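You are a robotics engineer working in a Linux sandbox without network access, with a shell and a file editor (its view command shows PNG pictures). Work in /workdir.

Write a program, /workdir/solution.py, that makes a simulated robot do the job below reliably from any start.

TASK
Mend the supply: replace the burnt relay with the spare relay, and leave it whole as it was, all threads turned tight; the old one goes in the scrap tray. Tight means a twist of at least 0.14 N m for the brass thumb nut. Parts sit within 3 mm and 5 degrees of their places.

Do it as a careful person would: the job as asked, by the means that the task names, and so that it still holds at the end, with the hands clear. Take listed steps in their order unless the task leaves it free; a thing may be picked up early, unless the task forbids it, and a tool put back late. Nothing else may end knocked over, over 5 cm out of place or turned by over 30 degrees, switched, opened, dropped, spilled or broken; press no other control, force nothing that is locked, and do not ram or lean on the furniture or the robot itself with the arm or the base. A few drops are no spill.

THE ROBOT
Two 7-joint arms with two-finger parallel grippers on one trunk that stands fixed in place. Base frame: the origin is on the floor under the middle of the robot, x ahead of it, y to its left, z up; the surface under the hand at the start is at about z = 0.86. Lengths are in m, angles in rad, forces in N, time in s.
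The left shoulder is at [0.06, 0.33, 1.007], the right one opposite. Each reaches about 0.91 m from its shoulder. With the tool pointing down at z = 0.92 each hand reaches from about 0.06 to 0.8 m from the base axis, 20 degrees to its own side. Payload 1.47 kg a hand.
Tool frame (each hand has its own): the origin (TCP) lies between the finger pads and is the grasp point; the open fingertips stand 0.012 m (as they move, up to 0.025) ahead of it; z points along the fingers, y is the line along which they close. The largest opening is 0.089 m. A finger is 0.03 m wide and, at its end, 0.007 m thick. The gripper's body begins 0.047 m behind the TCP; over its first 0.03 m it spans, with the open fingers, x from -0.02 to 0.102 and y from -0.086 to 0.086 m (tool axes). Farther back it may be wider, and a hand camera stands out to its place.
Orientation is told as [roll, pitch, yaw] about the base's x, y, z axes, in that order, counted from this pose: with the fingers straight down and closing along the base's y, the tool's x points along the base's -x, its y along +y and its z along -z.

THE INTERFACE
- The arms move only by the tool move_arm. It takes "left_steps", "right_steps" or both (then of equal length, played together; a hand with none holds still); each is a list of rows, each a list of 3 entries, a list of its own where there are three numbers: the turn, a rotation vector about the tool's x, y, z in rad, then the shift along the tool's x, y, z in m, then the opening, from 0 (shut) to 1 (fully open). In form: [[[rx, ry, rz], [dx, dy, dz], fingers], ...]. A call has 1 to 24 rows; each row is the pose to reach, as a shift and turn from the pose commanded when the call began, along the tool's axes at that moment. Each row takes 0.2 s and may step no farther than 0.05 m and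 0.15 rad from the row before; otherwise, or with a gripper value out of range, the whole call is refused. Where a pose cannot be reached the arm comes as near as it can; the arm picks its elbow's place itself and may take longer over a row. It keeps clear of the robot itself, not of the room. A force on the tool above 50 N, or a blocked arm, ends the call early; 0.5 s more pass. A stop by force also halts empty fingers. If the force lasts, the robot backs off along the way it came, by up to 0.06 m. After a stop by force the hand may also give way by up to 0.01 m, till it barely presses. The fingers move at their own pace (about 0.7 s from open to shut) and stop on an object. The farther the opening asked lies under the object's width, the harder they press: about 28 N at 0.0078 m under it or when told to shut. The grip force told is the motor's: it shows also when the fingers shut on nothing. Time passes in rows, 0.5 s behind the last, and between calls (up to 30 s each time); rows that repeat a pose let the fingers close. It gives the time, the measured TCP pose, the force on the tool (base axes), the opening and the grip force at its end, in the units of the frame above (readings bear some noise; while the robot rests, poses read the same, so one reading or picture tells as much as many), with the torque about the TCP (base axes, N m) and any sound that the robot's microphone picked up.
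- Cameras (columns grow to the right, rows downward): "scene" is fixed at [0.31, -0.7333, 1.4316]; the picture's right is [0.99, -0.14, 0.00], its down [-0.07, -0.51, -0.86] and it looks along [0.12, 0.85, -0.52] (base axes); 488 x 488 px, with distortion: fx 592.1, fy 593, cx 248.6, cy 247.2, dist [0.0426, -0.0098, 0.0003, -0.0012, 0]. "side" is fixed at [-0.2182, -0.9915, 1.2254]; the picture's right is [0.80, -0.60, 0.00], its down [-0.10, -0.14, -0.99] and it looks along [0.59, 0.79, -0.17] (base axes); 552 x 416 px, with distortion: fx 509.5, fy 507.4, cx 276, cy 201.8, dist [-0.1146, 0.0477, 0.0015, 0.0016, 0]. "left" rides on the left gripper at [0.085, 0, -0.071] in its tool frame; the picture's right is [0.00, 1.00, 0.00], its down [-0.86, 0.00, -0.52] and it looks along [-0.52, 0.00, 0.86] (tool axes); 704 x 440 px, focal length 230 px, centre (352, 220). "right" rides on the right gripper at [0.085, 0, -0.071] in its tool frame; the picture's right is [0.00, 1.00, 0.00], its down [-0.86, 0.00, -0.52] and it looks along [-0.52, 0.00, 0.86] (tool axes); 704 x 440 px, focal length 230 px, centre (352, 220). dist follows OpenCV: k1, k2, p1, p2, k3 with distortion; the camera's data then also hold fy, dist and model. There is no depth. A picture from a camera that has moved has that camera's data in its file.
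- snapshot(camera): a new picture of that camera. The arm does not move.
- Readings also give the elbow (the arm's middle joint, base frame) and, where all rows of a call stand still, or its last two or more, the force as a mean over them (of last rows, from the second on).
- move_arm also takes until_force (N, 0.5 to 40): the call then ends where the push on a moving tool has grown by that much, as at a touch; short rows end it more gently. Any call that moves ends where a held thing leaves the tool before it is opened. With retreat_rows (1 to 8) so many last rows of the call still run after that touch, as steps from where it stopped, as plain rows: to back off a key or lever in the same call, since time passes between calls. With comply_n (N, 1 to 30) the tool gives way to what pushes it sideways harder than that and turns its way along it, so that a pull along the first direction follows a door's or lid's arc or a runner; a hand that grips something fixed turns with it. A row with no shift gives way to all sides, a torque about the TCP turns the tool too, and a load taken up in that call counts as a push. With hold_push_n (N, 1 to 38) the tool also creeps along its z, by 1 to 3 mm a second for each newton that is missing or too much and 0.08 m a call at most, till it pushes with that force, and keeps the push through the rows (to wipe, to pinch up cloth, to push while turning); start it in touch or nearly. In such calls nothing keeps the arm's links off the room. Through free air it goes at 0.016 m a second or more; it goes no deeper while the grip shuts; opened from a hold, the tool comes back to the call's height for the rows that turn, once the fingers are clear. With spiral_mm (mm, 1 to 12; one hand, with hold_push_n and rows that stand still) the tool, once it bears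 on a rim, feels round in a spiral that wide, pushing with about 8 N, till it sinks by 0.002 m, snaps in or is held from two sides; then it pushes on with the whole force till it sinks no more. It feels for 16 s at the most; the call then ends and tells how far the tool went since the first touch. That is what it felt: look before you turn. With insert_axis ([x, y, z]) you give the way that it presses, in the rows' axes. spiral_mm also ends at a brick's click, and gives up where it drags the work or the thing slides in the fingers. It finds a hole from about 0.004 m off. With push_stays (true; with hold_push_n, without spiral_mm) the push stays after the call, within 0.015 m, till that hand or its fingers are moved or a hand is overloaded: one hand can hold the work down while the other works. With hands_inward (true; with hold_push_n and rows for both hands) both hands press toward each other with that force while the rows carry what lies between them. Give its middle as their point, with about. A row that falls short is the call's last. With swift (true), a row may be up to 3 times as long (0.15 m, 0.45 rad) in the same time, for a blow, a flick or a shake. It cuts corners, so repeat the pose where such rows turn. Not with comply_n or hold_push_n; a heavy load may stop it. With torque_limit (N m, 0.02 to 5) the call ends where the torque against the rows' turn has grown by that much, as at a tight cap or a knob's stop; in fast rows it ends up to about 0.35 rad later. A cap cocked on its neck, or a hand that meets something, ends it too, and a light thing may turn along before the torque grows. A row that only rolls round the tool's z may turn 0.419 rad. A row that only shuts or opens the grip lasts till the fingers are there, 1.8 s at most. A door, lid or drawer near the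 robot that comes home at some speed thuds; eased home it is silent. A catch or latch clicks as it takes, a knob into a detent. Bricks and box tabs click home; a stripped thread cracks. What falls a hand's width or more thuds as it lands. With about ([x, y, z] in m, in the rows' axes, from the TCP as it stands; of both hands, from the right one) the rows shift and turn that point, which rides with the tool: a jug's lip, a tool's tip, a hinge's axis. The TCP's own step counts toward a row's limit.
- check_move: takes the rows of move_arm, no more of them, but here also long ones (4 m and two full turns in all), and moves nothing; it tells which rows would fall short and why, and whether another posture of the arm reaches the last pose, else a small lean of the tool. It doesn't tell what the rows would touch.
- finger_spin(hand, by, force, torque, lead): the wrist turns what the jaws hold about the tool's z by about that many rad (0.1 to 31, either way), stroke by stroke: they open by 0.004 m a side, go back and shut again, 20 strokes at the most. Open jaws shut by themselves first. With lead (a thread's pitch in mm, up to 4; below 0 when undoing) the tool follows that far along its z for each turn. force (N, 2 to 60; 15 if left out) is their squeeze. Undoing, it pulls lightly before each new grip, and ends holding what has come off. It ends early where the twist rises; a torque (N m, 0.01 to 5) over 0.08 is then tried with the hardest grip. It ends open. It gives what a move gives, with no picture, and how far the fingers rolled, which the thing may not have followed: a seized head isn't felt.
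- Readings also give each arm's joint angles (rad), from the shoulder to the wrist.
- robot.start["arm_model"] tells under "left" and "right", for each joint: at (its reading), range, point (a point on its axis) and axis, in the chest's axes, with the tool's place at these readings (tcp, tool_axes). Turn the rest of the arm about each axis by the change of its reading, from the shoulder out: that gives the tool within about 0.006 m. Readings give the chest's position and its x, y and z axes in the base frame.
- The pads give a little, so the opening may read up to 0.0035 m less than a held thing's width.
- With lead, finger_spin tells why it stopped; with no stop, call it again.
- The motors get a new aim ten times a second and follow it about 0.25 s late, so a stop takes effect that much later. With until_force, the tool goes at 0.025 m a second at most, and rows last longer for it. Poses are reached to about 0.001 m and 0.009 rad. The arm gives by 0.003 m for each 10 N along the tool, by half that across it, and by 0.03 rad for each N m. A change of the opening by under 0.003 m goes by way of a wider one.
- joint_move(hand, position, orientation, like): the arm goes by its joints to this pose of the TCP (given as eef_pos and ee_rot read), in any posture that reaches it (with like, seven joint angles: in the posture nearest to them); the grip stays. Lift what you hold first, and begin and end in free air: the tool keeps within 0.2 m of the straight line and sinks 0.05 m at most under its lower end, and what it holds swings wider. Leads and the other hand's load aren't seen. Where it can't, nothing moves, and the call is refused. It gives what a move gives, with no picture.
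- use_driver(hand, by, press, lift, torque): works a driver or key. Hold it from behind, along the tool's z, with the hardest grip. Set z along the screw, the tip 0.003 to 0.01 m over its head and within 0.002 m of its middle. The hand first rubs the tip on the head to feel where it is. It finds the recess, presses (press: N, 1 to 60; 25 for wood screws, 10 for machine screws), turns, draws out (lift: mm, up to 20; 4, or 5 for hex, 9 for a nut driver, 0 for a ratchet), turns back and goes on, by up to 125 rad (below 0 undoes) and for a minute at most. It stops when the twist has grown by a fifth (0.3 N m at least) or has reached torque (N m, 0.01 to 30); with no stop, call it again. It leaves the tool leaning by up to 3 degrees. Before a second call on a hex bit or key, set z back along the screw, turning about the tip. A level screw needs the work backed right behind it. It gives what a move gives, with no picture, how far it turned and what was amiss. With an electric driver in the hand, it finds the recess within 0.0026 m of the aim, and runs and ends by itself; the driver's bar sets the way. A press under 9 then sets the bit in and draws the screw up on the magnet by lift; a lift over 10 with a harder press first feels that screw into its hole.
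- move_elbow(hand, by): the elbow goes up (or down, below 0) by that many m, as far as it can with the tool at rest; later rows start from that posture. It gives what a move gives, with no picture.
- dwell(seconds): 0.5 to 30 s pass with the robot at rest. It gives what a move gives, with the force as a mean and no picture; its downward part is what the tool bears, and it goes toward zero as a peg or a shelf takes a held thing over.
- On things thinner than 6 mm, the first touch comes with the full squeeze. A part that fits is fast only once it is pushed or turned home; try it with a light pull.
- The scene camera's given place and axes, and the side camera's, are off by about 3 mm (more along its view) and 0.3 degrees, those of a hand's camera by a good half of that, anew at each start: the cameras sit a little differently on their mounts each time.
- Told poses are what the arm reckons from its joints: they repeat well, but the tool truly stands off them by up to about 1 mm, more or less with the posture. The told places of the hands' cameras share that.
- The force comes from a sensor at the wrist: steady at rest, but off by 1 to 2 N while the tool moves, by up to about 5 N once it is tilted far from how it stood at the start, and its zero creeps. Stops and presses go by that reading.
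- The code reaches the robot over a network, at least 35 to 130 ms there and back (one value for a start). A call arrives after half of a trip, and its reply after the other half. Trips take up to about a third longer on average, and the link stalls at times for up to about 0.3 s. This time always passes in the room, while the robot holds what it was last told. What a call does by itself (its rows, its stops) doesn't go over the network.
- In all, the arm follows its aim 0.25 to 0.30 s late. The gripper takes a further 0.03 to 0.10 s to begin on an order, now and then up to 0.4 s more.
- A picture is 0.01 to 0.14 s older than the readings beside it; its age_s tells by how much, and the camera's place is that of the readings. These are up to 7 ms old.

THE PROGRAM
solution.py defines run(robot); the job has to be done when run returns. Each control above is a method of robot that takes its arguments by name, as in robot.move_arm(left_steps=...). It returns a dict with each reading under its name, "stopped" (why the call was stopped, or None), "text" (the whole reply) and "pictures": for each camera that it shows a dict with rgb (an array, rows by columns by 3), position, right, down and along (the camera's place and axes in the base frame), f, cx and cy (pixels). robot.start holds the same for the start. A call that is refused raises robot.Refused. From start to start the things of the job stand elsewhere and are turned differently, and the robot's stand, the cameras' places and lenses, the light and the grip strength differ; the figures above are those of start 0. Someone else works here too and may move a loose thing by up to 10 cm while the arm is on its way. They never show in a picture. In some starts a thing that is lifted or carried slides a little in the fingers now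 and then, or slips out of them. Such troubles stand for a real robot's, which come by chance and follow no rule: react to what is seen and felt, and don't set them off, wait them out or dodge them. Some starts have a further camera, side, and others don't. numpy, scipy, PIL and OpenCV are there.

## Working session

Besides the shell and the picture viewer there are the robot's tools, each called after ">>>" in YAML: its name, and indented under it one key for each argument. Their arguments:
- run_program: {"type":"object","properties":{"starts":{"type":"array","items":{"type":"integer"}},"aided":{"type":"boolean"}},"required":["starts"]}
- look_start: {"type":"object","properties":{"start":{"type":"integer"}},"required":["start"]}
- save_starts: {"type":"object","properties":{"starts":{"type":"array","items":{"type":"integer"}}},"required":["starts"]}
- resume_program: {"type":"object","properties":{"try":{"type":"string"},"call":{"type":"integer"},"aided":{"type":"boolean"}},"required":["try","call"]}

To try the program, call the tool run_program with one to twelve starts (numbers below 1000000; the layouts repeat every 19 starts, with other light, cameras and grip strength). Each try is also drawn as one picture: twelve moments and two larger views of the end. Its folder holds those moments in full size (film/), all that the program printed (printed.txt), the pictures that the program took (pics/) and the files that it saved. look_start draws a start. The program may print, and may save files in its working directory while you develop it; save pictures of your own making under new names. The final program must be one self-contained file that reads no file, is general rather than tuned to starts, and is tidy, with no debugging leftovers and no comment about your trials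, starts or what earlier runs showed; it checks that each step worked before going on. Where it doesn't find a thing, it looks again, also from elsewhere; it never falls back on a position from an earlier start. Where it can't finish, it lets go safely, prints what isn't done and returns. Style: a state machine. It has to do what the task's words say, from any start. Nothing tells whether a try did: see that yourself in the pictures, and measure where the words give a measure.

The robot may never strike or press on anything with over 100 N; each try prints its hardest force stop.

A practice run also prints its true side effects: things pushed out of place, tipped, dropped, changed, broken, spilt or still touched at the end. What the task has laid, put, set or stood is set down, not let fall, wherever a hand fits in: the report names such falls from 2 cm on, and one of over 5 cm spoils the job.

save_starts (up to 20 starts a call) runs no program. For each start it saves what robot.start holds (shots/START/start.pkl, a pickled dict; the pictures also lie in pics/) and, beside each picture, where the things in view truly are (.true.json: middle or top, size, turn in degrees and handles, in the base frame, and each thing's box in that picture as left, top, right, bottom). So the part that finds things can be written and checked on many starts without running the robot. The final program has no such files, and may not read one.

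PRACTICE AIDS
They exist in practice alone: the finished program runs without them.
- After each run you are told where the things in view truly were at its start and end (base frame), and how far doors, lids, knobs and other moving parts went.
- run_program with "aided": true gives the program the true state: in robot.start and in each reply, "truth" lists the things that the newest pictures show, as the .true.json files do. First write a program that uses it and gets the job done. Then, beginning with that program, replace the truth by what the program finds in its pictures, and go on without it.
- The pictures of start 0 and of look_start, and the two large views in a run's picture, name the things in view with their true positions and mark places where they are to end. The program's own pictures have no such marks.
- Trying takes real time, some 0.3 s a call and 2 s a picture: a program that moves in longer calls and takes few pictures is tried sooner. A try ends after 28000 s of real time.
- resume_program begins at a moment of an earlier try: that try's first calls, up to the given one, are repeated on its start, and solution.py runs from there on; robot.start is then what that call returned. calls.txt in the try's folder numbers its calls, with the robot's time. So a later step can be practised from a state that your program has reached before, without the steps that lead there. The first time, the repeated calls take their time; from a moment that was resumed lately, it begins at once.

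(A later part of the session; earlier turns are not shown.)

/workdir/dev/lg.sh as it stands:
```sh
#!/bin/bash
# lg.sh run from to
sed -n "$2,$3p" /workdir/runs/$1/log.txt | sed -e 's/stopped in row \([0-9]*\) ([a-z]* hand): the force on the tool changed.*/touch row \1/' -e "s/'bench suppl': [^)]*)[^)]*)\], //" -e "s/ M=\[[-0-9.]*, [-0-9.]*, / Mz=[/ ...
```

```bash
cd /workdir && grep -n "===\|locate\|examine\|lying_at\|free_place\|grasp \|near A_NUT\|: the" runs/023_start11/log.txt | grep -v ">  *stopped\|> stopped" | awk -F: '$1>400' | cut -c1-150 | head -60
```

```text
405:    lying_at s=0.56 n=243
406:    examine nut [0.568 0.143 0.874] -> [0.5694 0.1373 0.8708 yaw -98.85 tilt 89.97]
407:    locate nut -> [0.5694 0.1373 0.8708 yaw -98.85 tilt 89.97] centre [0.5706 0.1448 0.8708] axis [0.15 0.99 0.  ]
408:=== START_NUT nut t=584.2 call 372
409:    grasp nut left [0.0162 0.0000 -0.0015 yaw 180.00 tilt 89.97] clear 15.2
413:    near A_NUT from [0.5694 0.1373 0.8708 yaw -98.85 tilt 89.97] -> [0.5739 0.1367 0.8708 yaw -73.15 tilt 89.97] s=0.58 n=61 d=0.26
417:    near A_NUT from [0.5739 0.1367 0.8708 yaw -73.15 tilt 89.97] -> [0.5700 0.1363 0.8708 yaw -90.71 tilt 89.97] s=0.65 n=59 d=0.19
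424:    free_place nut -> [0.5395 0.1191 0.8708 yaw 43.13 tilt 90.00]
433:    near A_NUT from [0.5398 0.1182 0.8708 yaw 43.13 tilt 90.00] -> [0.5464 0.1092 0.8708 yaw 37.56 tilt 90.00] s=0.77 n=60 d=0.22
434:=== START_NUT nut t=632.5 call 394
435:    grasp nut right [0.0162 0.0000 0.0075 yaw 180.00 tilt 90.00] clear 16.3
445:    near A_NUT from [0.5464 0.1092 0.8708 yaw 37.56 tilt 90.00] -> [0.5464 0.1100 0.8708 yaw 43.65 tilt 90.00] s=0.84 n=60 d=0.19
448:    near A_NUT from [0.5464 0.1100 0.8708 yaw 43.65 tilt 90.00] -> [0.5467 0.1103 0.8708 yaw 43.09 tilt 90.00] s=0.92 n=60 d=0.14
454:    free_place nut -> [0.5395 0.1191 0.8708 yaw 43.13 tilt 90.00]
463:    near A_NUT from [0.5386 0.1201 0.8708 yaw 43.13 tilt 90.00] -> [0.5360 0.1234 0.8708 yaw 44.80 tilt 90.00] s=0.71 n=60 d=0.20
464:=== START_NUT nut t=676.8 call 420
465:    grasp nut right [0.0162 -0.0000 0.0075 yaw 180.00 tilt 90.00] clear 16.3
469:    near A_NUT from [0.5360 0.1234 0.8708 yaw 44.80 tilt 90.00] -> [0.5362 0.1230 0.8708 yaw 41.26 tilt 90.00] s=0.77 n=60 d=0.20
472:    near A_NUT from [0.5362 0.1230 0.8708 yaw 41.26 tilt 90.00] -> [0.5363 0.1231 0.8708 yaw 41.98 tilt 90.00] s=0.92 n=60 d=0.14
478:    free_place nut -> [0.5395 0.1191 0.8708 yaw 43.13 tilt 90.00]
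487:    near A_NUT from [0.5394 0.1191 0.8708 yaw 43.13 tilt 90.00] -> [0.5371 0.1208 0.8708 yaw 35.37 tilt 90.00] s=0.73 n=60 d=0.22
488:=== START_NUT nut t=711.0 call 440
489:    grasp nut right [0.0162 -0.0000 0.0075 yaw 180.00 tilt 90.00] clear 16.3
493:    near A_NUT from [0.5371 0.1208 0.8708 yaw 35.37 tilt 90.00] -> [0.5363 0.1219 0.8708 yaw 43.96 tilt 90.00] s=0.81 n=60 d=0.20
496:    near A_NUT from [0.5363 0.1219 0.8708 yaw 43.96 tilt 90.00] -> [0.5364 0.1217 0.8708 yaw 42.45 tilt 90.00] s=0.92 n=60 d=0.14
502:    free_place nut -> [0.5395 0.1191 0.8708 yaw 43.13 tilt 90.00]
511:    near A_NUT from [0.5406 0.1193 0.8708 yaw 43.13 tilt 90.00] -> NONE
512:START_NUT: the nut is not where it was.
513:=== RECOVER nut t=744.3 call 460
526:    lying_at s=0.81 n=244
527:    examine nut [0.519 0.131 0.869] -> [0.5254 0.1355 0.8708 yaw 42.56 tilt 90.00]
528:    locate nut -> [0.5254 0.1355 0.8708 yaw 42.56 tilt 90.00] centre [0.5199 0.1305 0.8708] axis [-0.74 -0.68  0.  ]
529:=== START_NUT nut t=763.3 call 477
530:    grasp nut right [0.0162 -0.0000 0.0075 yaw 180.00 tilt 90.00] clear 16.3
534:    near A_NUT from [0.5254 0.1355 0.8708 yaw 42.56 tilt 90.00] -> [0.5249 0.1362 0.8708 yaw 48.35 tilt 90.00] s=0.78 n=60 d=0.20
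537:    near A_NUT from [0.5249 0.1362 0.8708 yaw 48.35 tilt 90.00] -> [0.5257 0.1353 0.8708 yaw 42.40 tilt 90.00] s=0.92 n=60 d=0.14
543:    free_place nut -> [0.5233 0.1353 0.8708 yaw 45.12 tilt 90.00]
552:    near A_NUT from [0.5229 0.1350 0.8708 yaw 45.12 tilt 90.00] -> [0.5203 0.1381 0.8708 yaw 47.97 tilt 90.00] s=0.77 n=60 d=0.20
553:=== START_NUT nut t=805.4 call 497
554:    grasp nut right [0.0162 -0.0000 0.0075 yaw 180.00 tilt 90.00] clear 16.3
558:    near A_NUT from [0.5203 0.1381 0.8708 yaw 47.97 tilt 90.00] -> [0.5204 0.1378 0.8708 yaw 46.96 tilt 90.00] s=0.73 n=60 d=0.22
561:    near A_NUT from [0.5204 0.1378 0.8708 yaw 46.96 tilt 90.00] -> [0.5205 0.1378 0.8708 yaw 46.34 tilt 90.00] s=0.92 n=60 d=0.14
569:    free_place nut -> [0.5233 0.1353 0.8708 yaw 45.12 tilt 90.00]
578:    near A_NUT from [0.5234 0.1362 0.8708 yaw 45.12 tilt 90.00] -> [0.5235 0.1353 0.8708 yaw 38.51 tilt 90.00] s=0.80 n=60 d=0.20
579:=== START_NUT nut t=840.7 call 519
580:    grasp nut right [0.0162 0.0000 0.0075 yaw 180.00 tilt 90.00] clear 16.3
584:    near A_NUT from [0.5235 0.1353 0.8708 yaw 38.51 tilt 90.00] -> [0.5230 0.1362 0.8708 yaw 45.77 tilt 90.00] s=0.82 n=60 d=0.19
587:    near A_NUT from [0.5230 0.1362 0.8708 yaw 45.77 tilt 90.00] -> [0.5230 0.1364 0.8708 yaw 45.14 tilt 90.00] s=0.90 n=60 d=0.15
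593:    free_place nut -> [0.5233 0.1353 0.8708 yaw 45.12 tilt 90.00]
602:    near A_NUT from [0.5230 0.1355 0.8708 yaw 45.12 tilt 90.00] -> [0.5226 0.1362 0.8708 yaw 44.60 tilt 90.00] s=0.84 n=60 d=0.19
603:=== START_NUT nut t=874.3 call 539
604:    grasp nut right [0.0162 -0.0000 0.0075 yaw 180.00 tilt 90.00] clear 16.3
608:    near A_NUT from [0.5226 0.1362 0.8708 yaw 44.60 tilt 90.00] -> [0.5228 0.1361 0.8708 yaw 45.20 tilt 90.00] s=0.75 n=60 d=0.21
611:    near A_NUT from [0.5228 0.1361 0.8708 yaw 45.20 tilt 90.00] -> [0.5226 0.1364 0.8708 yaw 45.64 tilt 90.00] s=0.91 n=60 d=0.14
617:    free_place nut -> [0.5233 0.1353 0.8708 yaw 45.12 tilt 90.00]
626:    near A_NUT from [0.5231 0.1355 0.8708 yaw 45.12 tilt 90.00] -> [0.5243 0.1355 0.8708 yaw 44.22 tilt 90.00] s=0.84 n=60 d=0.20
627:=== START_NUT nut t=907.9 call 559
628:    grasp nut right [0.0162 0.0000 0.0075 yaw 180.00 tilt 90.00] clear 16.3
632:    near A_NUT from [0.5243 0.1355 0.8708 yaw 44.22 tilt 90.00] -> [0.5243 0.1355 0.8708 yaw 46.11 tilt 90.00] s=0.77 n=60 d=0.20
635:    near A_NUT from [0.5243 0.1355 0.8708 yaw 46.11 tilt 90.00] -> [0.5243 0.1363 0.8708 yaw 45.21 tilt 90.00] s=0.92 n=60 d=0.14
```

```bash
cd /workdir && n=$(grep -n "did not go into" runs/023_start14/log.txt | cut -d: -f1); dev/lg.sh 023_start14 $((n-42)) $((n-12)) 215; echo; for r in 023_start5 023_start14; do n=$(grep -n "bears .*0.15" runs/$r/log.txt | head -1| cut -d: -f1); dev/lg.sh $r $((n-34)) $((n-4)) 300 | sed 's/ p=\[[^]]*\]//; s/, d: [^]]*\]//; s/np.float64//' | cut -c1-150; echo; done
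```

```text
  207 t=331.5 SNAP#21 right truth {spare relay: [([0.492, -0.117, 0.881], 98.0, 0)], brass thumb: [([0.375, -0.062, 0.866], 100.0, 0), ([0.357, 0.018, 0.866], -134.0, 0)], burnt relay: [([0.449, 0.234, 0.885], -45.0
    near THE_SPARE from [0.4915 -0.1195 0.8600 yaw 96.43 tilt 0.00] -> [0.4918 -0.1155 0.8600 yaw 98.38 tilt 0.00] s=0.99 n=56 d=0.21
  208 t=333.4 move_ r {until_force: 6.0, n: 6, rz: -0.034, d: [3.4, 1.1, 28.5], o: np.float64(42.0)} p=[0.4924, -0.1162, 0.9565] r=[0.002, 0.008, -1.43] F=[0.1, -0.1, 0.2] Mz=[0.01] w=0.0425 g=0.0
  210 t=334.5 SNAP#22 right truth {spare relay: [([0.492, -0.117, 0.881], 98.0, 0)], brass thumb: [([0.375, -0.062, 0.866], 100.0, 0), ([0.357, 0.018, 0.866], -134.0, 0)], burnt relay: [([0.449, 0.234, 0.885], -45.0
    near THE_SPARE from [0.4918 -0.1155 0.8600 yaw 98.38 tilt 0.00] -> [0.4919 -0.1152 0.8600 yaw 99.41 tilt 0.00] s=0.97 n=51 d=0.22
  211 t=337.0 move_ r {until_force: 6.0, n: 9, rz: -0.023, d: [0.7, -0.4, 44.8], o: np.float64(42.0)} p=[0.4918, -0.1145, 0.9119] r=[0.002, -0.003, -1.401] F=[0.1, -0.6, 0.0] Mz=[0.01] w=0.0425 g=0.1
  212 t=337.8 move_ r {n: 1, rz: 0.006, d: [-0.7, -0.1, 0.9], o: np.float64(42.0)} p=[0.4913, -0.1155, 0.9108] r=[0.002, -0.004, -1.403] F=[0.1, 0.1, 0.3] Mz=[0.01] w=0.0425 g=0.0
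  213 t=338.6 move_ r {n: 1, rz: 0.004, d: [0.2, 0.6, 1.8], o: np.float64(42.0)} p=[0.4929, -0.1152, 0.9087] r=[-0.007, 0.001, -1.412] F=[0.0, -0.5, 0.1] Mz=[0.01] w=0.0425 g=0.1
  214 t=339.4 move_ r {n: 1, rz: -0.005, d: [0.2, -1.0, 1.7], o: np.float64(42.0)} p=[0.4914, -0.1157, 0.9079] r=[0.007, 0.003, -1.403] F=[0.1, -0.3, 0.4] Mz=[0.01] w=0.0425 g=0.0
  215 t=340.4 move_ r {n: 1, rz: 0.0, d: [0.0, 0.0, 0.0], o: 0.0} p=[0.4915, -0.1155, 0.9072] r=[0.007, 0.003, -1.403] F=[0.0, -0.4, 1.2] Mz=[0.02] w=0.0281 g=28.4
  216 t=341.9 move_ r {n: 4, rz: 0.0, d: [0.3, 0.7, -93.0], o: 0.0} p=[0.4916, -0.1158, 1.0008] r=[0.007, 0.003, -1.403] F=[0.1, -0.4, -0.4] Mz=[0.01] w=0.0281 g=27.7
  217 t=343.7 joint r {} p=[0.5009, -0.0419, 1.0056] r=[-0.002, -0.005, -1.292] F=[0.4, 0.0, -0.6] Mz=[0.01] w=0.0281 g=28.0
  218 t=344.8 joint r {} p=[0.5098, 0.0328, 1.0104] r=[0.0, -0.002, -1.188] F=[-0.2, 0.0, 0.2] Mz=[0.01] w=0.0281 g=27.8
  220 t=345.9 SNAP#23 right truth {spare relay: [([0.511, 0.031, 0.984], 111.0, 0)], brass thumb: [([0.375, -0.062, 0.866], 100.0, 0), ([0.357, 0.018, 0.866], -134.0, 0)], burnt relay: [([0.449, 0.234, 0.885], -45.0
    near THE_CASE from [0.5092 0.0333 0.8592 yaw -68.49 tilt 0.12] -> [0.5076 0.0350 0.8597 yaw -69.43 tilt 0.07] s=0.98 n=134 d=0.08
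    near THE_SPARE from [0.5098 0.0323 0.9631 yaw 111.61 tilt 0.49] -> [0.5102 0.0308 0.9618 yaw 111.61 tilt 1.47] s=0.97 n=22 d=0.30
    load in tool [-0.0014 -0.0001 0.0485 yaw -179.79 tilt 1.38]
  221 t=347.9 move_ r {n: 2, rz: 0.018, d: [-32.1, -2.3, 15.4], o: 0.0} p=[0.5191, 0.0028, 0.9948] r=[0.012, 0.021, -1.208] F=[0.2, -0.1, -0.5] Mz=[0.01] w=0.0281 g=27.9
  222 t=350.9 move_ r {until_force: 6.0, n: 12, rz: 0.0, d: [-2.5, -0.8, 56.6], o: 0.0} p=[0.5199, 0.0021, 0.9378] r=[0.019, 0.016, -1.208] F=[0.2, -0.2, -0.2] Mz=[0.01] w=0.0281 g=28.2
  223 t=351.7 move_ r {n: 1, rz: 0.0, d: [-0.4, -0.6, 1.6], o: 0.0} p=[0.5195, 0.001, 0.9364] r=[0.019, 0.016, -1.208] F=[0.7, -0.5, -0.4] Mz=[0.01] w=0.0281 g=27.8
  224 t=352.5 move_ r {n: 1, rz: 0.0, d: [0.5, 0.1, 2.2], o: 0.0} p=[0.5198, 0.002, 0.9343] r=[0.012, 0.022, -1.208] F=[0.1, 0.0, -0.1] Mz=[0.01] w=0.0281 g=28.4
  225 t=353.3 move_ r {n: 1, rz: 0.0, d: [-0.3, -0.5, 2.1], o: 0.0} p=[0.5191, 0.0008, 0.9318] r=[0.019, 0.016, -1.208] F=[0.7, -0.1, -0.2] Mz=[0.01] w=0.0281 g=28.1
  226 t=354.1 move_ r {n: 1, rz: 0.0, d: [0.6, 0.6, -0.4], o: 0.0} p=[0.5195, 0.0018, 0.933] r=[0.012, 0.021, -1.208] F=[0.1, -0.4, -0.3] Mz=[0.01] w=0.0281 g=28.2
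  227 t=355.7 move_ r {until_force: 3.0, n: 10, rz: 0.0, d: [-0.3, -0.2, 14.0], o: 0.0} p=[0.5192, 0.0025, 0.9273] r=[0.012, 0.021, -1.208] F=[0.1, 0.1, 0.3] Mz=[0.01] w=0.0281 g=27.7
      > touch row 6
  228 t=358.7 move_ r {hold_push_n: 28.0, comply_n: 2.0, n: 12, rz: 0.0, d: [0.0, 0.0, 0.0], o: 0.0} p=[0.5201, 0.0037, 0.9271] r=[0.009, 0.009, -1.213] F=[-1.4, -1.4, 28.1] Mz=[0.01] w=0.0281 g=27.6
  229 t=359.5 move_ r {comply_n: 2.0, n: 1, rz: -0.0, d: [0.1, 0.1, -8.5], o: 0.0} p=[0.52, 0.0035, 0.9272] r=[0.009, 0.012, -1.211] F=[3.1, 2.9, 13.7] Mz=[0.03] w=0.0281 g=27.9
  230 t=360.3 move_ r {comply_n: 2.0, n: 1, rz: -0.0, d: [0.1, 0.0, -4.2], o: 0.0} p=[0.5191, 0.0009, 0.9253] r=[-0.001, 0.009, -1.215] F=[3.2, 0.6, 6.5] Mz=[0.02] w=0.0281 g=27.5
  231 t=361.1 move_ r {comply_n: 2.0, n: 1, rz: -0.0, d: [0.0, -0.0, -2.0], o: 0.0} p=[0.5191, 0.0009, 0.9254] r=[-0.001, 0.009, -1.215] F=[4.3, 2.3, 2.8] Mz=[0.0] w=0.0281 g=27.9
  232 t=361.9 move_ r {comply_n: 2.0, n: 1, rz: -0.0, d: [0.0, -0.0, -0.9], o: 0.0} p=[0.5191, 0.0008, 0.9254] r=[-0.001, 0.011, -1.213] F=[4.7, 2.8, 1.1] Mz=[0.0] w=0.0281 g=27.8
  233 t=364.5 move_ r {comply_n: 2.0, n: 10, rz: -0.0, d: [0.2, -0.0, -20.0], o: 0.0} p=[0.5126, -0.0021, 0.9435] r=[-0.026, 0.009, -1.213] F=[0.2, -0.3, -0.7] Mz=[0.0] w=0.0281 g=28.0

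  455 t=720.1 move_ r {n: 1, rz: 0.0, o: 34.0} r=[0.0, 0.005, -0.272] F=[0.4, -0.7, 0.2] Mz=[-0.01] w=0.034 g=0.0
  456 t=721.9 move_ r {n: 6, rz: 2.404, o: 34.0} r=[-0.002, -0.003, -2.681] F=[0.4, -0.7, 0.5] Mz=[-0.01] w=0.034 g=0.1
  457 t=734.8 finge r {by: 4.0, lead: 0.8, torque: 0.24} r=[-0.004, -0.002, -3.077] F=[0.5, -0.3, 0.4] Mz=[0.0] w=0.0336 g=0.1
      > fingers rolled: 0.175
      > strokes: 2
      > stopped: the twist at the wrist rose to the torque asked for
  459 t=737.3 move_ r {n: 1, rz: 0.0, o: 0.0} r=[-0.004, -0.003, -3.077] F=[0.0, -0.3, 0.3] Mz=[0.03] w=0.0212 g=27.9
  460 t=738.1 move_ r {n: 1, rz: 0.02, o: 0.0} r=[-0.004, -0.002, -3.088] F=[0.8, -0.5, 0.5] Mz=[0.14] w=0.0212 g=28.3
  462 t=739.9 move_ r {n: 1, rz: 0.02, o: 0.0} r=[-0.003, -0.002, -3.112] F=[0.5, -0.6, 0.2] Mz=[0.18] w=0.0212 g=28.3
  464 t=741.7 move_ r {n: 1, rz: 0.02, o: 0.0} r=[-0.003, -0.002, -3.128] F=[0.2, -0.8, 0.4] Mz=[0.18] w=0.0212 g=27.9
  466 t=743.6 move_ r {n: 1, rz: 0.02, o: 0.0} r=[-0.001, -0.002, 3.136] F=[0.9, -0.6, 0.1] Mz=[0.23] w=0.0216 g=27.5
  468 t=745.4 move_ r {n: 1, rz: 0.02, o: 0.0} r=[-0.004, -0.002, 3.112] F=[0.9, -0.5, 0.0] Mz=[0.25] w=0.0216 g=28.7
  470 t=747.2 move_ r {n: 1, rz: 0.02, o: 0.0} r=[-0.002, -0.002, 3.096] F=[0.8, -0.6, 0.1] Mz=[0.19] w=0.0216 g=27.9
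  472 t=749.1 move_ r {n: 1, rz: 0.02, o: 0.0} r=[-0.002, -0.002, 3.073] F=[0.2, -1.2, 0.3] Mz=[0.23] w=0.0216 g=27.4
  474 t=750.9 move_ r {n: 1, rz: 0.02, o: 0.0} r=[-0.002, -0.002, 3.056] F=[0.6, -0.9, 0.2] Mz=[0.29] w=0.0216 g=27.8
  476 t=752.7 move_ r {n: 1, rz: 0.02, o: 0.0} r=[-0.002, -0.002, 3.035] F=[0.3, -0.9, 0.1] Mz=[0.25] w=0.0216 g=27.9
  478 t=754.6 move_ r {n: 1, rz: 0.02, o: 0.0} r=[-0.002, -0.002, 3.014] F=[1.2, -0.7, 0.2] Mz=[0.24] w=0.0216 g=28.0
  480 t=756.4 move_ r {n: 1, rz: 0.02, o: 0.0} r=[-0.002, -0.001, 2.989] F=[1.0, -0.4, 0.1] Mz=[0.25] w=0.0216 g=27.4
  482 t=758.2 move_ r {n: 1, rz: 0.02, o: 0.0} r=[-0.002, -0.001, 2.975] F=[1.3, -0.6, 0.3] Mz=[0.2] w=0.0216 g=27.4
  484 t=760.1 move_ r {n: 1, rz: 0.02, o: 0.0} r=[-0.002, -0.002, 2.955] F=[0.6, -1.0, 0.3] Mz=[0.2] w=0.022 g=27.9
  486 t=761.9 move_ r {n: 1, rz: 0.02, o: 0.0} r=[-0.002, -0.001, 2.931] F=[0.5, -1.1, 0.1] Mz=[0.23] w=0.022 g=28.1
  488 t=763.7 move_ r {n: 1, rz: 0.02, o: 0.0} r=[-0.002, -0.002, 2.913] F=[0.5, -1.1, 0.2] Mz=[0.17] w=0.022 g=27.8
  490 t=765.6 move_ r {n: 1, rz: 0.02, o: 0.0} r=[-0.002, -0.002, 2.889] F=[0.9, -0.5, 0.1] Mz=[0.21] w=0.022 g=28.7
  492 t=767.4 move_ r {n: 1, rz: 0.02, o: 0.0} r=[-0.002, -0.002, 2.875] F=[0.3, -1.2, 0.4] Mz=[0.16] w=0.022 g=28.5
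  494 t=769.2 move_ r {n: 1, rz: 0.02, o: 0.0} r=[-0.002, -0.002, 2.848] F=[0.7, -0.6, 0.1] Mz=[0.16] w=0.022 g=28.1
  496 t=771.0 move_ r {n: 1, rz: 0.02, o: 0.0} r=[-0.002, -0.002, 2.834] F=[0.4, -0.6, 0.2] Mz=[0.19] w=0.022 g=28.1
  498 t=772.9 move_ r {n: 1, rz: 0.02, o: 0.0} r=[-0.002, -0.002, 2.81] F=[0.2, -0.4, 0.4] Mz=[0.15] w=0.022 g=28.1
  500 t=774.9 move_ r {n: 1, rz: 0.0, o: 34.0} r=[-0.002, -0.002, 2.807] F=[0.3, -0.7, 0.4] Mz=[-0.01] w=0.034 g=0.1
  501 t=775.8 move_ r {n: 1, rz: 0.0, o: 34.0} r=[-0.004, 0.0, 2.807] F=[0.3, -0.7, 0.6] Mz=[-0.02] w=0.034 g=0.1
  502 t=779.8 joint r {} r=[-0.002, 0.003, -0.461] F=[0.6, -0.7, 0.4] Mz=[-0.01] w=0.034 g=0.1
  504 t=780.8 SNAP#48 right truth {spare relay: [([0.577, -0.025, 0.894], -27.0, 0)], brass thumb: [([0.468, 0.03, 0.933], -137.0, 0), ([0.621, -0.048

  531 t=815.4 move_ r {n: 1, rz: 0.0, o: 34.0} r=[-0.001, 0.009, -0.466] F=[-0.2, 0.0, 0.5] Mz=[0.01] w=0.0339 g=0.1
  532 t=817.2 move_ r {n: 6, rz: 2.142, o: 34.0} r=[-0.005, -0.007, -2.611] F=[-0.1, -0.4, 0.5] Mz=[0.01] w=0.0339 g=0.1
  533 t=830.3 finge r {by: 4.0, lead: 0.8, torque: 0.24} r=[0.0, -0.009, 3.018] F=[0.8, -0.3, 0.2] Mz=[0.01] w=0.0324 g=0.0
      > fingers rolled: 0.349
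      > strokes: 2
      > stopped: the twist at the wrist rose to the torque asked for
  535 t=832.3 move_ r {n: 1, rz: 0.0, o: 0.0} r=[0.0, -0.009, 3.018] F=[1.0, -0.1, 0.3] Mz=[0.03] w=0.0215 g=27.4
  536 t=833.1 move_ r {n: 1, rz: 0.02, o: 0.0} r=[0.0, -0.009, 3.007] F=[1.0, 0.2, 0.2] Mz=[0.24] w=0.0215 g=27.4
  538 t=834.9 move_ r {n: 1, rz: 0.02, o: 0.0} r=[0.0, -0.009, 2.986] F=[-0.6, -1.3, 1.2] Mz=[0.26] w=0.0215 g=27.7
  540 t=836.8 move_ r {n: 1, rz: 0.02, o: 0.0} r=[0.0, -0.009, 2.968] F=[-0.6, -1.1, 0.9] Mz=[0.28] w=0.0215 g=28.2
  542 t=838.6 move_ r {n: 1, rz: 0.02, o: 0.0} r=[0.0, -0.009, 2.942] F=[-0.4, -1.5, 1.0] Mz=[0.24] w=0.0215 g=27.7
  544 t=840.4 move_ r {n: 1, rz: 0.02, o: 0.0} r=[0.002, -0.009, 2.927] F=[0.6, -0.3, 0.0] Mz=[0.27] w=0.0215 g=27.7
  546 t=842.3 move_ r {n: 1, rz: 0.02, o: 0.0} r=[0.002, -0.009, 2.906] F=[0.5, -0.4, 0.5] Mz=[0.25] w=0.0215 g=27.8
  548 t=844.1 move_ r {n: 1, rz: 0.02, o: 0.0} r=[0.001, -0.009, 2.888] F=[-0.2, -1.2, 1.0] Mz=[0.26] w=0.0215 g=27.6
  550 t=846.0 move_ r {n: 1, rz: 0.02, o: 0.0} r=[0.002, -0.009, 2.862] F=[-0.5, -1.1, 0.9] Mz=[0.24] w=0.0218 g=27.7
  552 t=847.8 move_ r {n: 1, rz: 0.02, o: 0.0} r=[0.0, -0.009, 2.845] F=[0.6, 0.0, 0.2] Mz=[0.22] w=0.0218 g=27.8
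  554 t=849.6 move_ r {n: 1, rz: 0.02, o: 0.0} r=[0.002, -0.008, 2.824] F=[0.2, -0.5, 0.4] Mz=[0.24] w=0.0218 g=27.9
  556 t=851.5 move_ r {n: 1, rz: 0.02, o: 0.0} r=[0.002, -0.009, 2.803] F=[0.4, -0.5, 0.3] Mz=[0.24] w=0.0218 g=27.9
  558 t=853.3 move_ r {n: 1, rz: 0.02, o: 0.0} r=[0.002, -0.009, 2.782] F=[0.3, -0.9, 0.2] Mz=[0.24] w=0.0218 g=28.3
  560 t=855.1 move_ r {n: 1, rz: 0.02, o: 0.0} r=[0.0, -0.009, 2.766] F=[-0.2, -1.0, 0.1] Mz=[0.18] w=0.0218 g=27.0
  562 t=857.0 move_ r {n: 1, rz: 0.02, o: 0.0} r=[0.002, -0.007, 2.742] F=[0.2, -0.4, 0.1] Mz=[0.22] w=0.0218 g=27.5
  564 t=858.8 move_ r {n: 1, rz: 0.02, o: 0.0} r=[0.002, -0.007, 2.721] F=[0.2, -1.0, 0.2] Mz=[0.2] w=0.0218 g=27.9
  566 t=860.6 move_ r {n: 1, rz: 0.02, o: 0.0} r=[0.002, -0.007, 2.706] F=[-0.3, -1.2, 0.7] Mz=[0.17] w=0.0218 g=27.8
  568 t=862.5 move_ r {n: 1, rz: 0.02, o: 0.0} r=[0.002, -0.007, 2.679] F=[1.1, 0.1, 0.5] Mz=[0.17] w=0.0218 g=27.5
  570 t=864.3 move_ r {n: 1, rz: 0.02, o: 0.0} r=[0.002, -0.007, 2.661] F=[-0.3, -0.8, 1.0] Mz=[0.15] w=0.0218 g=28.1
  572 t=866.2 move_ r {n: 1, rz: 0.02, o: 0.0} r=[0.001, -0.007, 2.639] F=[0.3, -0.5, 0.2] Mz=[0.16] w=0.0218 g=27.6
  574 t=868.0 move_ r {n: 1, rz: 0.02, o: 0.0} r=[0.002, -0.007, 2.622] F=[0.2, -0.1, 0.3] Mz=[0.12] w=0.0218 g=27.3
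  576 t=870.1 move_ r {n: 1, rz: 0.0, o: 34.0} r=[0.002, -0.007, 2.618] F=[0.0, 0.0, 0.4] Mz=[0.01] w=0.0339 g=0.0
  577 t=871.1 move_ r {n: 2, rz: -0.0, o: 34.0} r=[0.002, -0.007, 2.618] F=[0.3, -0.1, 0.3] Mz=[0.0] w=0.0339 g=0.0
  578 t=874.5 joint r {} r=[0.004, 0.0, -1.208] F=[0.0, -0.6, 0.4] Mz=[0.01] w=0.0339 g=0.1
  580 t=875.5 SNAP#49 right truth {spare relay: [([0.521, 0.0, 0.895], 110.0, 2)], brass thumb: [([0.478, 0.114, 0.933], 177.0, 0), ([0.538, -0.047, 0
```

```bash
cd /workdir && for r in 023_start14 023_start5 023_start12 023_start11; do n=$(grep -n "'hold_push_n': 28" runs/$r/log.txt | tail -1| cut -d: -f1); echo $r; dev/lg.sh $r $((n-11)) $((n+9)) 300 | grep -v "SNAP\|joint" | sed 's/, rz: [^,]*//; s/np.float64//; s/ w=.*//; s/, o: [^}]*//' | awk 'NR<=3 || NR>=8' | cut -c1-170; grep "height spare" runs/$r/log.txt; done; grep -l spiral dev/e*.py; grep -h "spiral" runs/0*/log.txt runs/0*/printed.txt | cut -c1-250 | head
```

```text
023_start14
    near THE_CASE from [0.5076 0.0350 0.8597 yaw -69.43 tilt 0.07] -> [0.5077 0.0346 0.8596 yaw -69.49 tilt 0.10] s=0.98 n=131 d=0.08
    near THE_SPARE from [0.5068 0.0356 0.9619 yaw -69.26 tilt 0.11] -> [0.5077 0.0369 0.9610 yaw -69.25 tilt 0.28] s=0.70 n=23 d=0.24
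    load in tool [0.0017 0.0006 0.0490 yaw -0.13 tilt 0.45]
  283 t=456.9 move_ r {n: 1, d: [0.2, 0.1, 1.6]} p=[0.5202, -0.0005, 0.933] r=[-0.002, -0.004, -1.218] F=[0.0, -0.3, 0.3] Mz=[0.01]
  284 t=458.4 move_ r {until_force: 3.0, n: 10, d: [0.1, 0.0, 14.0]} p=[0.5204, 0.001, 0.9303] r=[-0.002, -0.002, -1.218] F=[0.0, 0.5, 0.5] Mz=[0.01]
      > touch row 5
  285 t=461.4 move_ r {hold_push_n: 28.0, comply_n: 2.0, n: 12, d: [0.0, 0.0, 0.0]} p=[0.5209, 0.0004, 0.9244] r=[0.002, 0.009, -1.217] F=[0.8, -0.3, 26.2] Mz=[0.02]
      > heard: snap
  286 t=462.2 move_ r {comply_n: 2.0, n: 1, d: [0.1, 0.0, -7.8]} p=[0.5209, 0.0003, 0.9244] r=[0.002, 0.009, -1.217] F=[4.8, 3.8, 14.3] Mz=[0.02]
  287 t=463.0 move_ r {comply_n: 2.0, n: 1, d: [0.0, 0.0, -4.2]} p=[0.5209, 0.0003, 0.9244] r=[0.0, 0.009, -1.217] F=[6.3, 4.7, 6.8] Mz=[0.01]
  288 t=463.8 move_ r {comply_n: 2.0, n: 1, d: [0.0, -0.0, -1.9]} p=[0.5209, 0.0002, 0.9245] r=[0.0, 0.009, -1.218] F=[7.7, 6.1, 3.1] Mz=[0.01]
  289 t=464.6 move_ r {comply_n: 2.0, n: 1, d: [0.0, 0.0, -0.8]} p=[0.5209, 0.0002, 0.9245] r=[0.0, 0.009, -1.217] F=[7.6, 6.0, 3.1] Mz=[0.01]
  290 t=465.4 move_ r {comply_n: 2.0, n: 1, d: [0.0, 0.0, -0.8]} p=[0.5208, 0.0002, 0.9245] r=[0.0, 0.009, -1.218] F=[8.4, 6.8, 1.7] Mz=[0.0]
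  291 t=466.8 move_ r {n: 1, d: [0.0, 0.0, 0.0]} p=[0.5208, 0.0002, 0.9245] r=[0.0, 0.009, -1.217] F=[0.1, -0.1, -0.1] Mz=[0.02]
  292 t=468.0 move_ r {n: 3, d: [0.5, 0.0, -60.5]} p=[0.5177, -0.0026, 0.981] r=[-0.025, -0.004, -1.216] F=[0.0, -1.0, -0.1] Mz=[0.01]
    height spare relay -1.33
023_start5
    near THE_CASE from [0.5459 -0.0081 0.8594 yaw -27.02 tilt 0.11] -> [0.5444 -0.0077 0.8593 yaw -26.93 tilt 0.09] s=0.97 n=134 d=0.07
    near THE_SPARE from [0.5461 -0.0085 0.9643 yaw 152.97 tilt 0.23] -> [0.5455 -0.0082 0.9627 yaw 152.98 tilt 1.15] s=0.99 n=22 d=0.25
    load in tool [0.0004 -0.0005 0.0479 yaw -179.91 tilt 1.29]
  252 t=410.7 move_ r {n: 1, d: [-0.3, -0.2, 1.7]} p=[0.578, -0.0244, 0.9319] r=[0.011, 0.019, -0.47] F=[0.3, -0.8, 0.1] Mz=[0.0]
  253 t=412.7 move_ r {until_force: 3.0, n: 10, d: [-0.3, -0.2, 14.0]} p=[0.5789, -0.0244, 0.9256] r=[0.011, 0.017, -0.468] F=[1.3, -0.2, -0.8] Mz=[-0.01]
      > touch row 7
  254 t=415.7 move_ r {hold_push_n: 28.0, comply_n: 2.0, n: 12, d: [0.0, 0.0, 0.0]} p=[0.5784, -0.0239, 0.9195] r=[0.007, 0.007, -0.47] F=[1.0, -1.3, 26.6] Mz=[0.05]
      > heard: snap
  255 t=416.5 move_ r {comply_n: 2.0, n: 1, d: [0.1, 0.1, -7.9]} p=[0.5784, -0.024, 0.9195] r=[0.005, 0.009, -0.47] F=[3.6, 1.8, 16.4] Mz=[0.01]
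  256 t=417.3 move_ r {comply_n: 2.0, n: 1, d: [0.0, 0.0, -4.9]} p=[0.5784, -0.024, 0.9195] r=[0.007, 0.011, -0.47] F=[6.7, 4.1, 8.8] Mz=[0.0]
  257 t=418.1 move_ r {comply_n: 2.0, n: 1, d: [0.0, 0.0, -2.6]} p=[0.5784, -0.0241, 0.9195] r=[0.007, 0.011, -0.47] F=[8.6, 5.8, 4.3] Mz=[-0.01]
  258 t=418.9 move_ r {comply_n: 2.0, n: 1, d: [0.0, 0.0, -1.3]} p=[0.5784, -0.0241, 0.9195] r=[0.007, 0.013, -0.47] F=[9.3, 6.2, 2.6] Mz=[-0.01]
  259 t=419.6 move_ r {comply_n: 2.0, n: 1, d: [0.0, 0.0, -0.7]} p=[0.5785, -0.0241, 0.9196] r=[0.005, 0.013, -0.47] F=[8.3, 4.8, 2.1] Mz=[0.0]
  260 t=420.4 move_ r {comply_n: 2.0, n: 1, d: [0.0, 0.0, -0.6]} p=[0.5785, -0.0241, 0.9196] r=[0.005, 0.013, -0.47] F=[8.6, 5.1, 1.7] Mz=[0.0]
  261 t=421.8 move_ r {n: 1, d: [0.0, 0.0, 0.0]} p=[0.5785, -0.024, 0.9196] r=[0.005, 0.011, -0.471] F=[0.4, -0.6, 0.5] Mz=[0.0]
  262 t=422.9 move_ r {n: 3, d: [0.7, 0.3, -65.4]} p=[0.5756, -0.027, 0.9808] r=[-0.016, 0.024, -0.471] F=[0.1, -0.3, 0.4] Mz=[0.0]
    height spare relay -0.75
023_start12
    near THE_SPARE from [0.6541 0.1047 0.9631 yaw -105.03 tilt 0.21] -> [0.6537 0.1015 0.9641 yaw -105.05 tilt 1.39] s=0.85 n=23 d=0.26
    load in tool [0.0040 -0.0007 0.0461 yaw 179.77 tilt 1.43]
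  248 t=404.8 move_ l {n: 2, d: [33.4, 1.4, 15.1]} p=[0.6434, 0.0743, 0.9949] r=[-0.011, -0.024, 1.297] F=[0.3, 0.5, 0.4] Mz=[0.0]
  253 t=411.2 move_ l {n: 1, d: [0.8, 0.1, 0.3]} p=[0.6445, 0.0732, 0.9299] r=[-0.004, -0.023, 1.297] F=[0.1, 0.1, 0.1] Mz=[0.01]
  254 t=412.0 move_ l {n: 1, d: [-0.2, 0.5, 0.0]} p=[0.6437, 0.0728, 0.9298] r=[-0.012, -0.026, 1.307] F=[0.6, 0.2, 0.0] Mz=[0.0]
  255 t=413.6 move_ l {until_force: 3.0, n: 10, d: [0.4, 0.2, 14.0]} p=[0.6435, 0.0719, 0.9264] r=[-0.012, -0.023, 1.306] F=[0.9, -2.5, -0.3] Mz=[0.0]
      > touch row 5
  256 t=416.6 move_ l {hold_push_n: 28.0, comply_n: 2.0, n: 12, d: [0.0, 0.0, 0.0]} p=[0.6437, 0.072, 0.9201] r=[-0.01, -0.016, 1.304] F=[-0.9, -0.9, 26.9] Mz=[0.0]
      > heard: snap
  257 t=417.5 move_ l {comply_n: 2.0, n: 1, d: [-0.1, -0.1, -8.1]} p=[0.6437, 0.072, 0.9201] r=[-0.008, -0.016, 1.304] F=[1.9, -2.6, 16.6] Mz=[0.02]
  258 t=418.3 move_ l {comply_n: 2.0, n: 1, d: [-0.1, -0.0, -5.0]} p=[0.6437, 0.072, 0.9201] r=[-0.008, -0.016, 1.304] F=[4.8, -3.9, 10.0] Mz=[0.02]
  259 t=419.2 move_ l {comply_n: 2.0, n: 1, d: [-0.0, -0.0, -3.0]} p=[0.6437, 0.072, 0.9201] r=[-0.007, -0.018, 1.304] F=[6.6, -4.7, 6.0] Mz=[0.02]
  260 t=420.0 move_ l {comply_n: 2.0, n: 1, d: [-0.0, -0.0, -1.8]} p=[0.6437, 0.072, 0.9201] r=[-0.007, -0.018, 1.304] F=[7.3, -5.1, 4.5] Mz=[0.02]
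  261 t=420.9 move_ l {comply_n: 2.0, n: 1, d: [-0.0, -0.0, -1.3]} p=[0.6437, 0.072, 0.9201] r=[-0.007, -0.018, 1.304] F=[8.9, -6.0, 1.8] Mz=[0.03]
  262 t=422.3 move_ l {n: 1, d: [0.0, 0.0, 0.0]} p=[0.6437, 0.0721, 0.92] r=[-0.005, -0.016, 1.304] F=[0.3, 0.0, 0.4] Mz=[0.01]
  263 t=423.6 move_ l {n: 3, d: [-1.0, -0.3, -65.0]} p=[0.6403, 0.0734, 0.9804] r=[0.014, -0.023, 1.304] F=[0.4, 0.1, 0.3] Mz=[0.0]
  264 t=424.4 move_ l {n: 1, d: [-0.1, 0.1, -4.6]} p=[0.6406, 0.0735, 0.9852] r=[0.014, -0.023, 1.304] F=[0.3, 0.1, 0.0] Mz=[0.0]
    height spare relay -0.80
023_start11
    near THE_CASE from [0.5973 -0.0906 0.8592 yaw -110.17 tilt 0.24] -> [0.5976 -0.0897 0.8594 yaw -110.67 tilt 0.09] s=0.99 n=135 d=0.10
    near THE_SPARE from [0.5982 -0.0898 0.9629 yaw -110.28 tilt 0.49] -> [0.5987 -0.0903 0.9619 yaw -110.29 tilt 0.91] s=0.99 n=21 d=0.21
    load in tool [-0.0008 0.0003 0.0484 yaw 90.29 tilt 0.74]
  284 t=476.7 move_ r {n: 1, d: [0.2, 0.1, 1.7]} p=[0.5844, -0.1225, 0.9325] r=[-0.014, 0.003, -0.356] F=[0.3, -0.6, 0.0] Mz=[0.0]
  285 t=477.5 move_ r {n: 1, d: [-0.2, -0.5, 0.4]} p=[0.5844, -0.1226, 0.9323] r=[-0.014, 0.003, -0.356] F=[0.3, -0.9, -0.1] Mz=[0.0]
  286 t=479.3 move_ r {until_force: 3.0, n: 10, d: [-0.0, 0.2, 14.0]} p=[0.5848, -0.1233, 0.9266] r=[-0.014, 0.003, -0.356] F=[1.3, 0.0, -0.6] Mz=[0.01]
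      > touch row 6
  287 t=482.3 move_ r {hold_push_n: 28.0, comply_n: 2.0, n: 12, d: [0.0, 0.0, 0.0]} p=[0.5844, -0.1232, 0.9207] r=[-0.009, -0.004, -0.356] F=[-1.1, -0.9, 28.1] Mz=[-0.02]
      > heard: snap
  288 t=483.1 move_ r {comply_n: 2.0, n: 1, d: [-0.0, -0.1, -8.5]} p=[0.5843, -0.1233, 0.9207] r=[-0.009, -0.004, -0.356] F=[5.1, 2.1, 15.3] Mz=[-0.01]
  289 t=483.9 move_ r {comply_n: 2.0, n: 1, d: [-0.0, -0.0, -4.6]} p=[0.5843, -0.1234, 0.9207] r=[-0.007, -0.004, -0.356] F=[8.9, 3.9, 7.3] Mz=[0.0]
  290 t=484.7 move_ r {comply_n: 2.0, n: 1, d: [-0.0, -0.0, -2.2]} p=[0.5843, -0.1234, 0.9207] r=[-0.007, -0.004, -0.354] F=[10.4, 4.6, 4.0] Mz=[0.01]
  291 t=485.5 move_ r {comply_n: 2.0, n: 1, d: [-0.0, -0.0, -1.2]} p=[0.5843, -0.1234, 0.9207] r=[-0.007, -0.002, -0.356] F=[9.6, 3.4, 2.9] Mz=[0.01]
  292 t=486.3 move_ r {comply_n: 2.0, n: 1, d: [-0.0, -0.0, -0.9]} p=[0.5844, -0.1233, 0.9207] r=[-0.009, -0.002, -0.356] F=[8.3, 3.8, 2.1] Mz=[-0.01]
  293 t=487.1 move_ r {comply_n: 2.0, n: 1, d: [-0.0, -0.0, -0.7]} p=[0.5844, -0.1233, 0.9207] r=[-0.009, -0.002, -0.356] F=[9.0, 4.0, 0.3] Mz=[-0.01]
  294 t=488.5 move_ r {n: 1, d: [0.0, 0.0, 0.0]} p=[0.5844, -0.1233, 0.9208] r=[-0.007, -0.002, -0.356] F=[0.7, -0.5, 0.9] Mz=[0.01]
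  295 t=489.7 move_ r {n: 3, d: [-0.1, -0.4, -64.2]} p=[0.5811, -0.1249, 0.9814] r=[-0.024, 0.018, -0.356] F=[0.7, -0.6, 0.3] Mz=[0.0]
    height spare relay -0.76
dev/e8.py
  293 t=474.6 move_ r {'hold_push_n': 4.0, 'spiral_mm': 3.0, 'n': 2, 'rz': 0.0, 'd': [0.0, 0.0, 0.0], 'o': 0.0} p=[0.5299, 0.0036, 0.9587] r=[0.005, -0.011, 1.159] F=[0.5, -0.4, 0.8] M=[-0.05, -0.03, 0.02] w=0.0216 g=27.6
  389 t=644.8 move_ r {'hold_push_n': 4.0, 'spiral_mm': 3.0, 'n': 2, 'rz': 0.0, 'd': [0.0, 0.0, 0.0], 'o': 0.0} p=[0.4646, -0.154, 0.9586] r=[0.002, -0.005, -1.97] F=[0.0, 0.4, 0.4] M=[-0.02, -0.03, 0.03] w=0.022 g=27.7
  300 t=479.2 move_ l {'hold_push_n': 5.0, 'spiral_mm': 3.0, 'n': 2, 'rz': 0.0, 'd': [0.0, 0.0, 0.0], 'o': 0.0} p=[0.6539, 0.1066, 0.9547] r=[-0.002, 0.0, 1.319] F=[-0.1, -0.6, 1.0] M=[0.04, -0.01, 0.02] w=0.014 g=27.9 el=0.2577
  419 t=669.0 move_ l {'hold_push_n': 4.0, 'spiral_mm': 3.0, 'n': 2, 'rz': 0.0, 'd': [0.0, 0.0, 0.0], 'o': 0.0} p=[0.6309, 0.0214, 0.9597] r=[0.0, -0.009, -1.827] F=[-0.1, -0.8, 0.8] M=[-0.02, -0.01, 0.01] w=0.0215 g=28.0 el=0.2241
  275 t=459.4 move_ r {'hold_push_n': 5.0, 'spiral_mm': 3.0, 'n': 2, 'rz': 0.0, 'd': [0.0, 0.0, 0.0], 'o': 0.0} p=[0.5607, 0.0471, 0.9544] r=[0.0, -0.001, 1.449] F=[-0.4, -0.5, -1.2] M=[0.08, -0.07, -0.02] w=0.0141 g=28.1
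  551 t=856.5 move_ r {'hold_push_n': 4.0, 'spiral_mm': 3.0, 'n': 2, 'rz': 0.0, 'd': [0.0, 0.0, 0.0], 'o': 0.0} p=[0.566, -0.1705, 0.9539] r=[-0.004, 0.002, -1.937] F=[1.1, -1.1, 1.3] M=[0.11, 0.2, -0.01] w=0.0213 g=27.9
  566 t=877.8 move_ r {'hold_push_n': 4.0, 'spiral_mm': 3.0, 'n': 2, 'rz': 0.0, 'd': [0.0, 0.0, 0.0], 'o': 0.0} p=[0.5656, -0.1713, 0.9538] r=[0.001, 0.003, -1.932] F=[1.8, -0.6, 1.1] M=[0.07, 0.11, 0.0] w=0.0213 g=28.2
  253 t=403.8 move_ r {'hold_push_n': 5.0, 'spiral_mm': 3.0, 'n': 2, 'rz': 0.0, 'd': [0.0, 0.0, 0.0], 'o': 0.0} p=[0.5887, -0.1846, 0.9535] r=[0.002, -0.014, 1.164] F=[-0.5, 0.0, 0.1] M=[0.28, 0.06, 0.1] w=0.014 g=27.5
  284 t=450.7 move_ r {'hold_push_n': 4.0, 'spiral_mm': 3.0, 'n': 2, 'rz': 0.0, 'd': [0.0, 0.0, 0.0], 'o': 0.0} p=[0.6221, -0.1055, 0.9588] r=[0.015, 0.002, 1.166] F=[0.2, 0.6, 0.8] M=[0.04, 0.01, 0.01] w=0.0219 g=27.6
  369 t=607.0 move_ r {'hold_push_n': 4.0, 'spiral_mm': 3.0, 'n': 2, 'rz': 0.0, 'd': [0.0, 0.0, 0.0], 'o': 0.0} p=[0.5541, -0.2624, 0.9577] r=[-0.012, -0.005, -1.984] F=[-0.1, 0.5, 0.4] M=[0.04, 0.03, -0.01] w=0.0219 g=27.8
```

```bash
cd /workdir && grep -H "load in tool" runs/019*/log.txt runs/023*/log.txt runs/018*/log.txt | sed 's/runs.//; s/.log.txt: *load in tool//' | awk '{z=$4; k=(z>0.04)?"relay":(z>0.0285?"cover":"nut"); print k,$0}' | sort | awk '$1!="nut" || $3+0>0.001' | cut -c1-90 | head -60
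```

```text
cover 023_start11 [-0.0002 0.0004 0.0352 yaw -179.98 tilt 0.37]
cover 023_start11 [0.0010 0.0001 0.0305 yaw -179.97 tilt 0.47]
cover 023_start12 [-0.0005 -0.0008 0.0303 yaw 0.18 tilt 0.35]
cover 023_start12 [0.0004 -0.0006 0.0296 yaw 0.21 tilt 0.10]
cover 023_start14 [-0.0024 0.0006 0.0318 yaw 179.93 tilt 0.81]
cover 023_start14 [0.0002 0.0001 0.0302 yaw 180.00 tilt 0.43]
cover 023_start5 [-0.0002 0.0008 0.0299 yaw 179.75 tilt 0.37]
cover 023_start5 [0.0004 -0.0008 0.0314 yaw 179.78 tilt 0.18]
relay 023_start11 [-0.0008 0.0003 0.0484 yaw 90.29 tilt 0.74]
relay 023_start12 [0.0040 -0.0007 0.0461 yaw 179.77 tilt 1.43]
relay 023_start14 [-0.0014 -0.0001 0.0485 yaw -179.79 tilt 1.38]
relay 023_start14 [0.0017 0.0006 0.0490 yaw -0.13 tilt 0.45]
relay 023_start5 [0.0004 -0.0005 0.0479 yaw -179.91 tilt 1.29]
```

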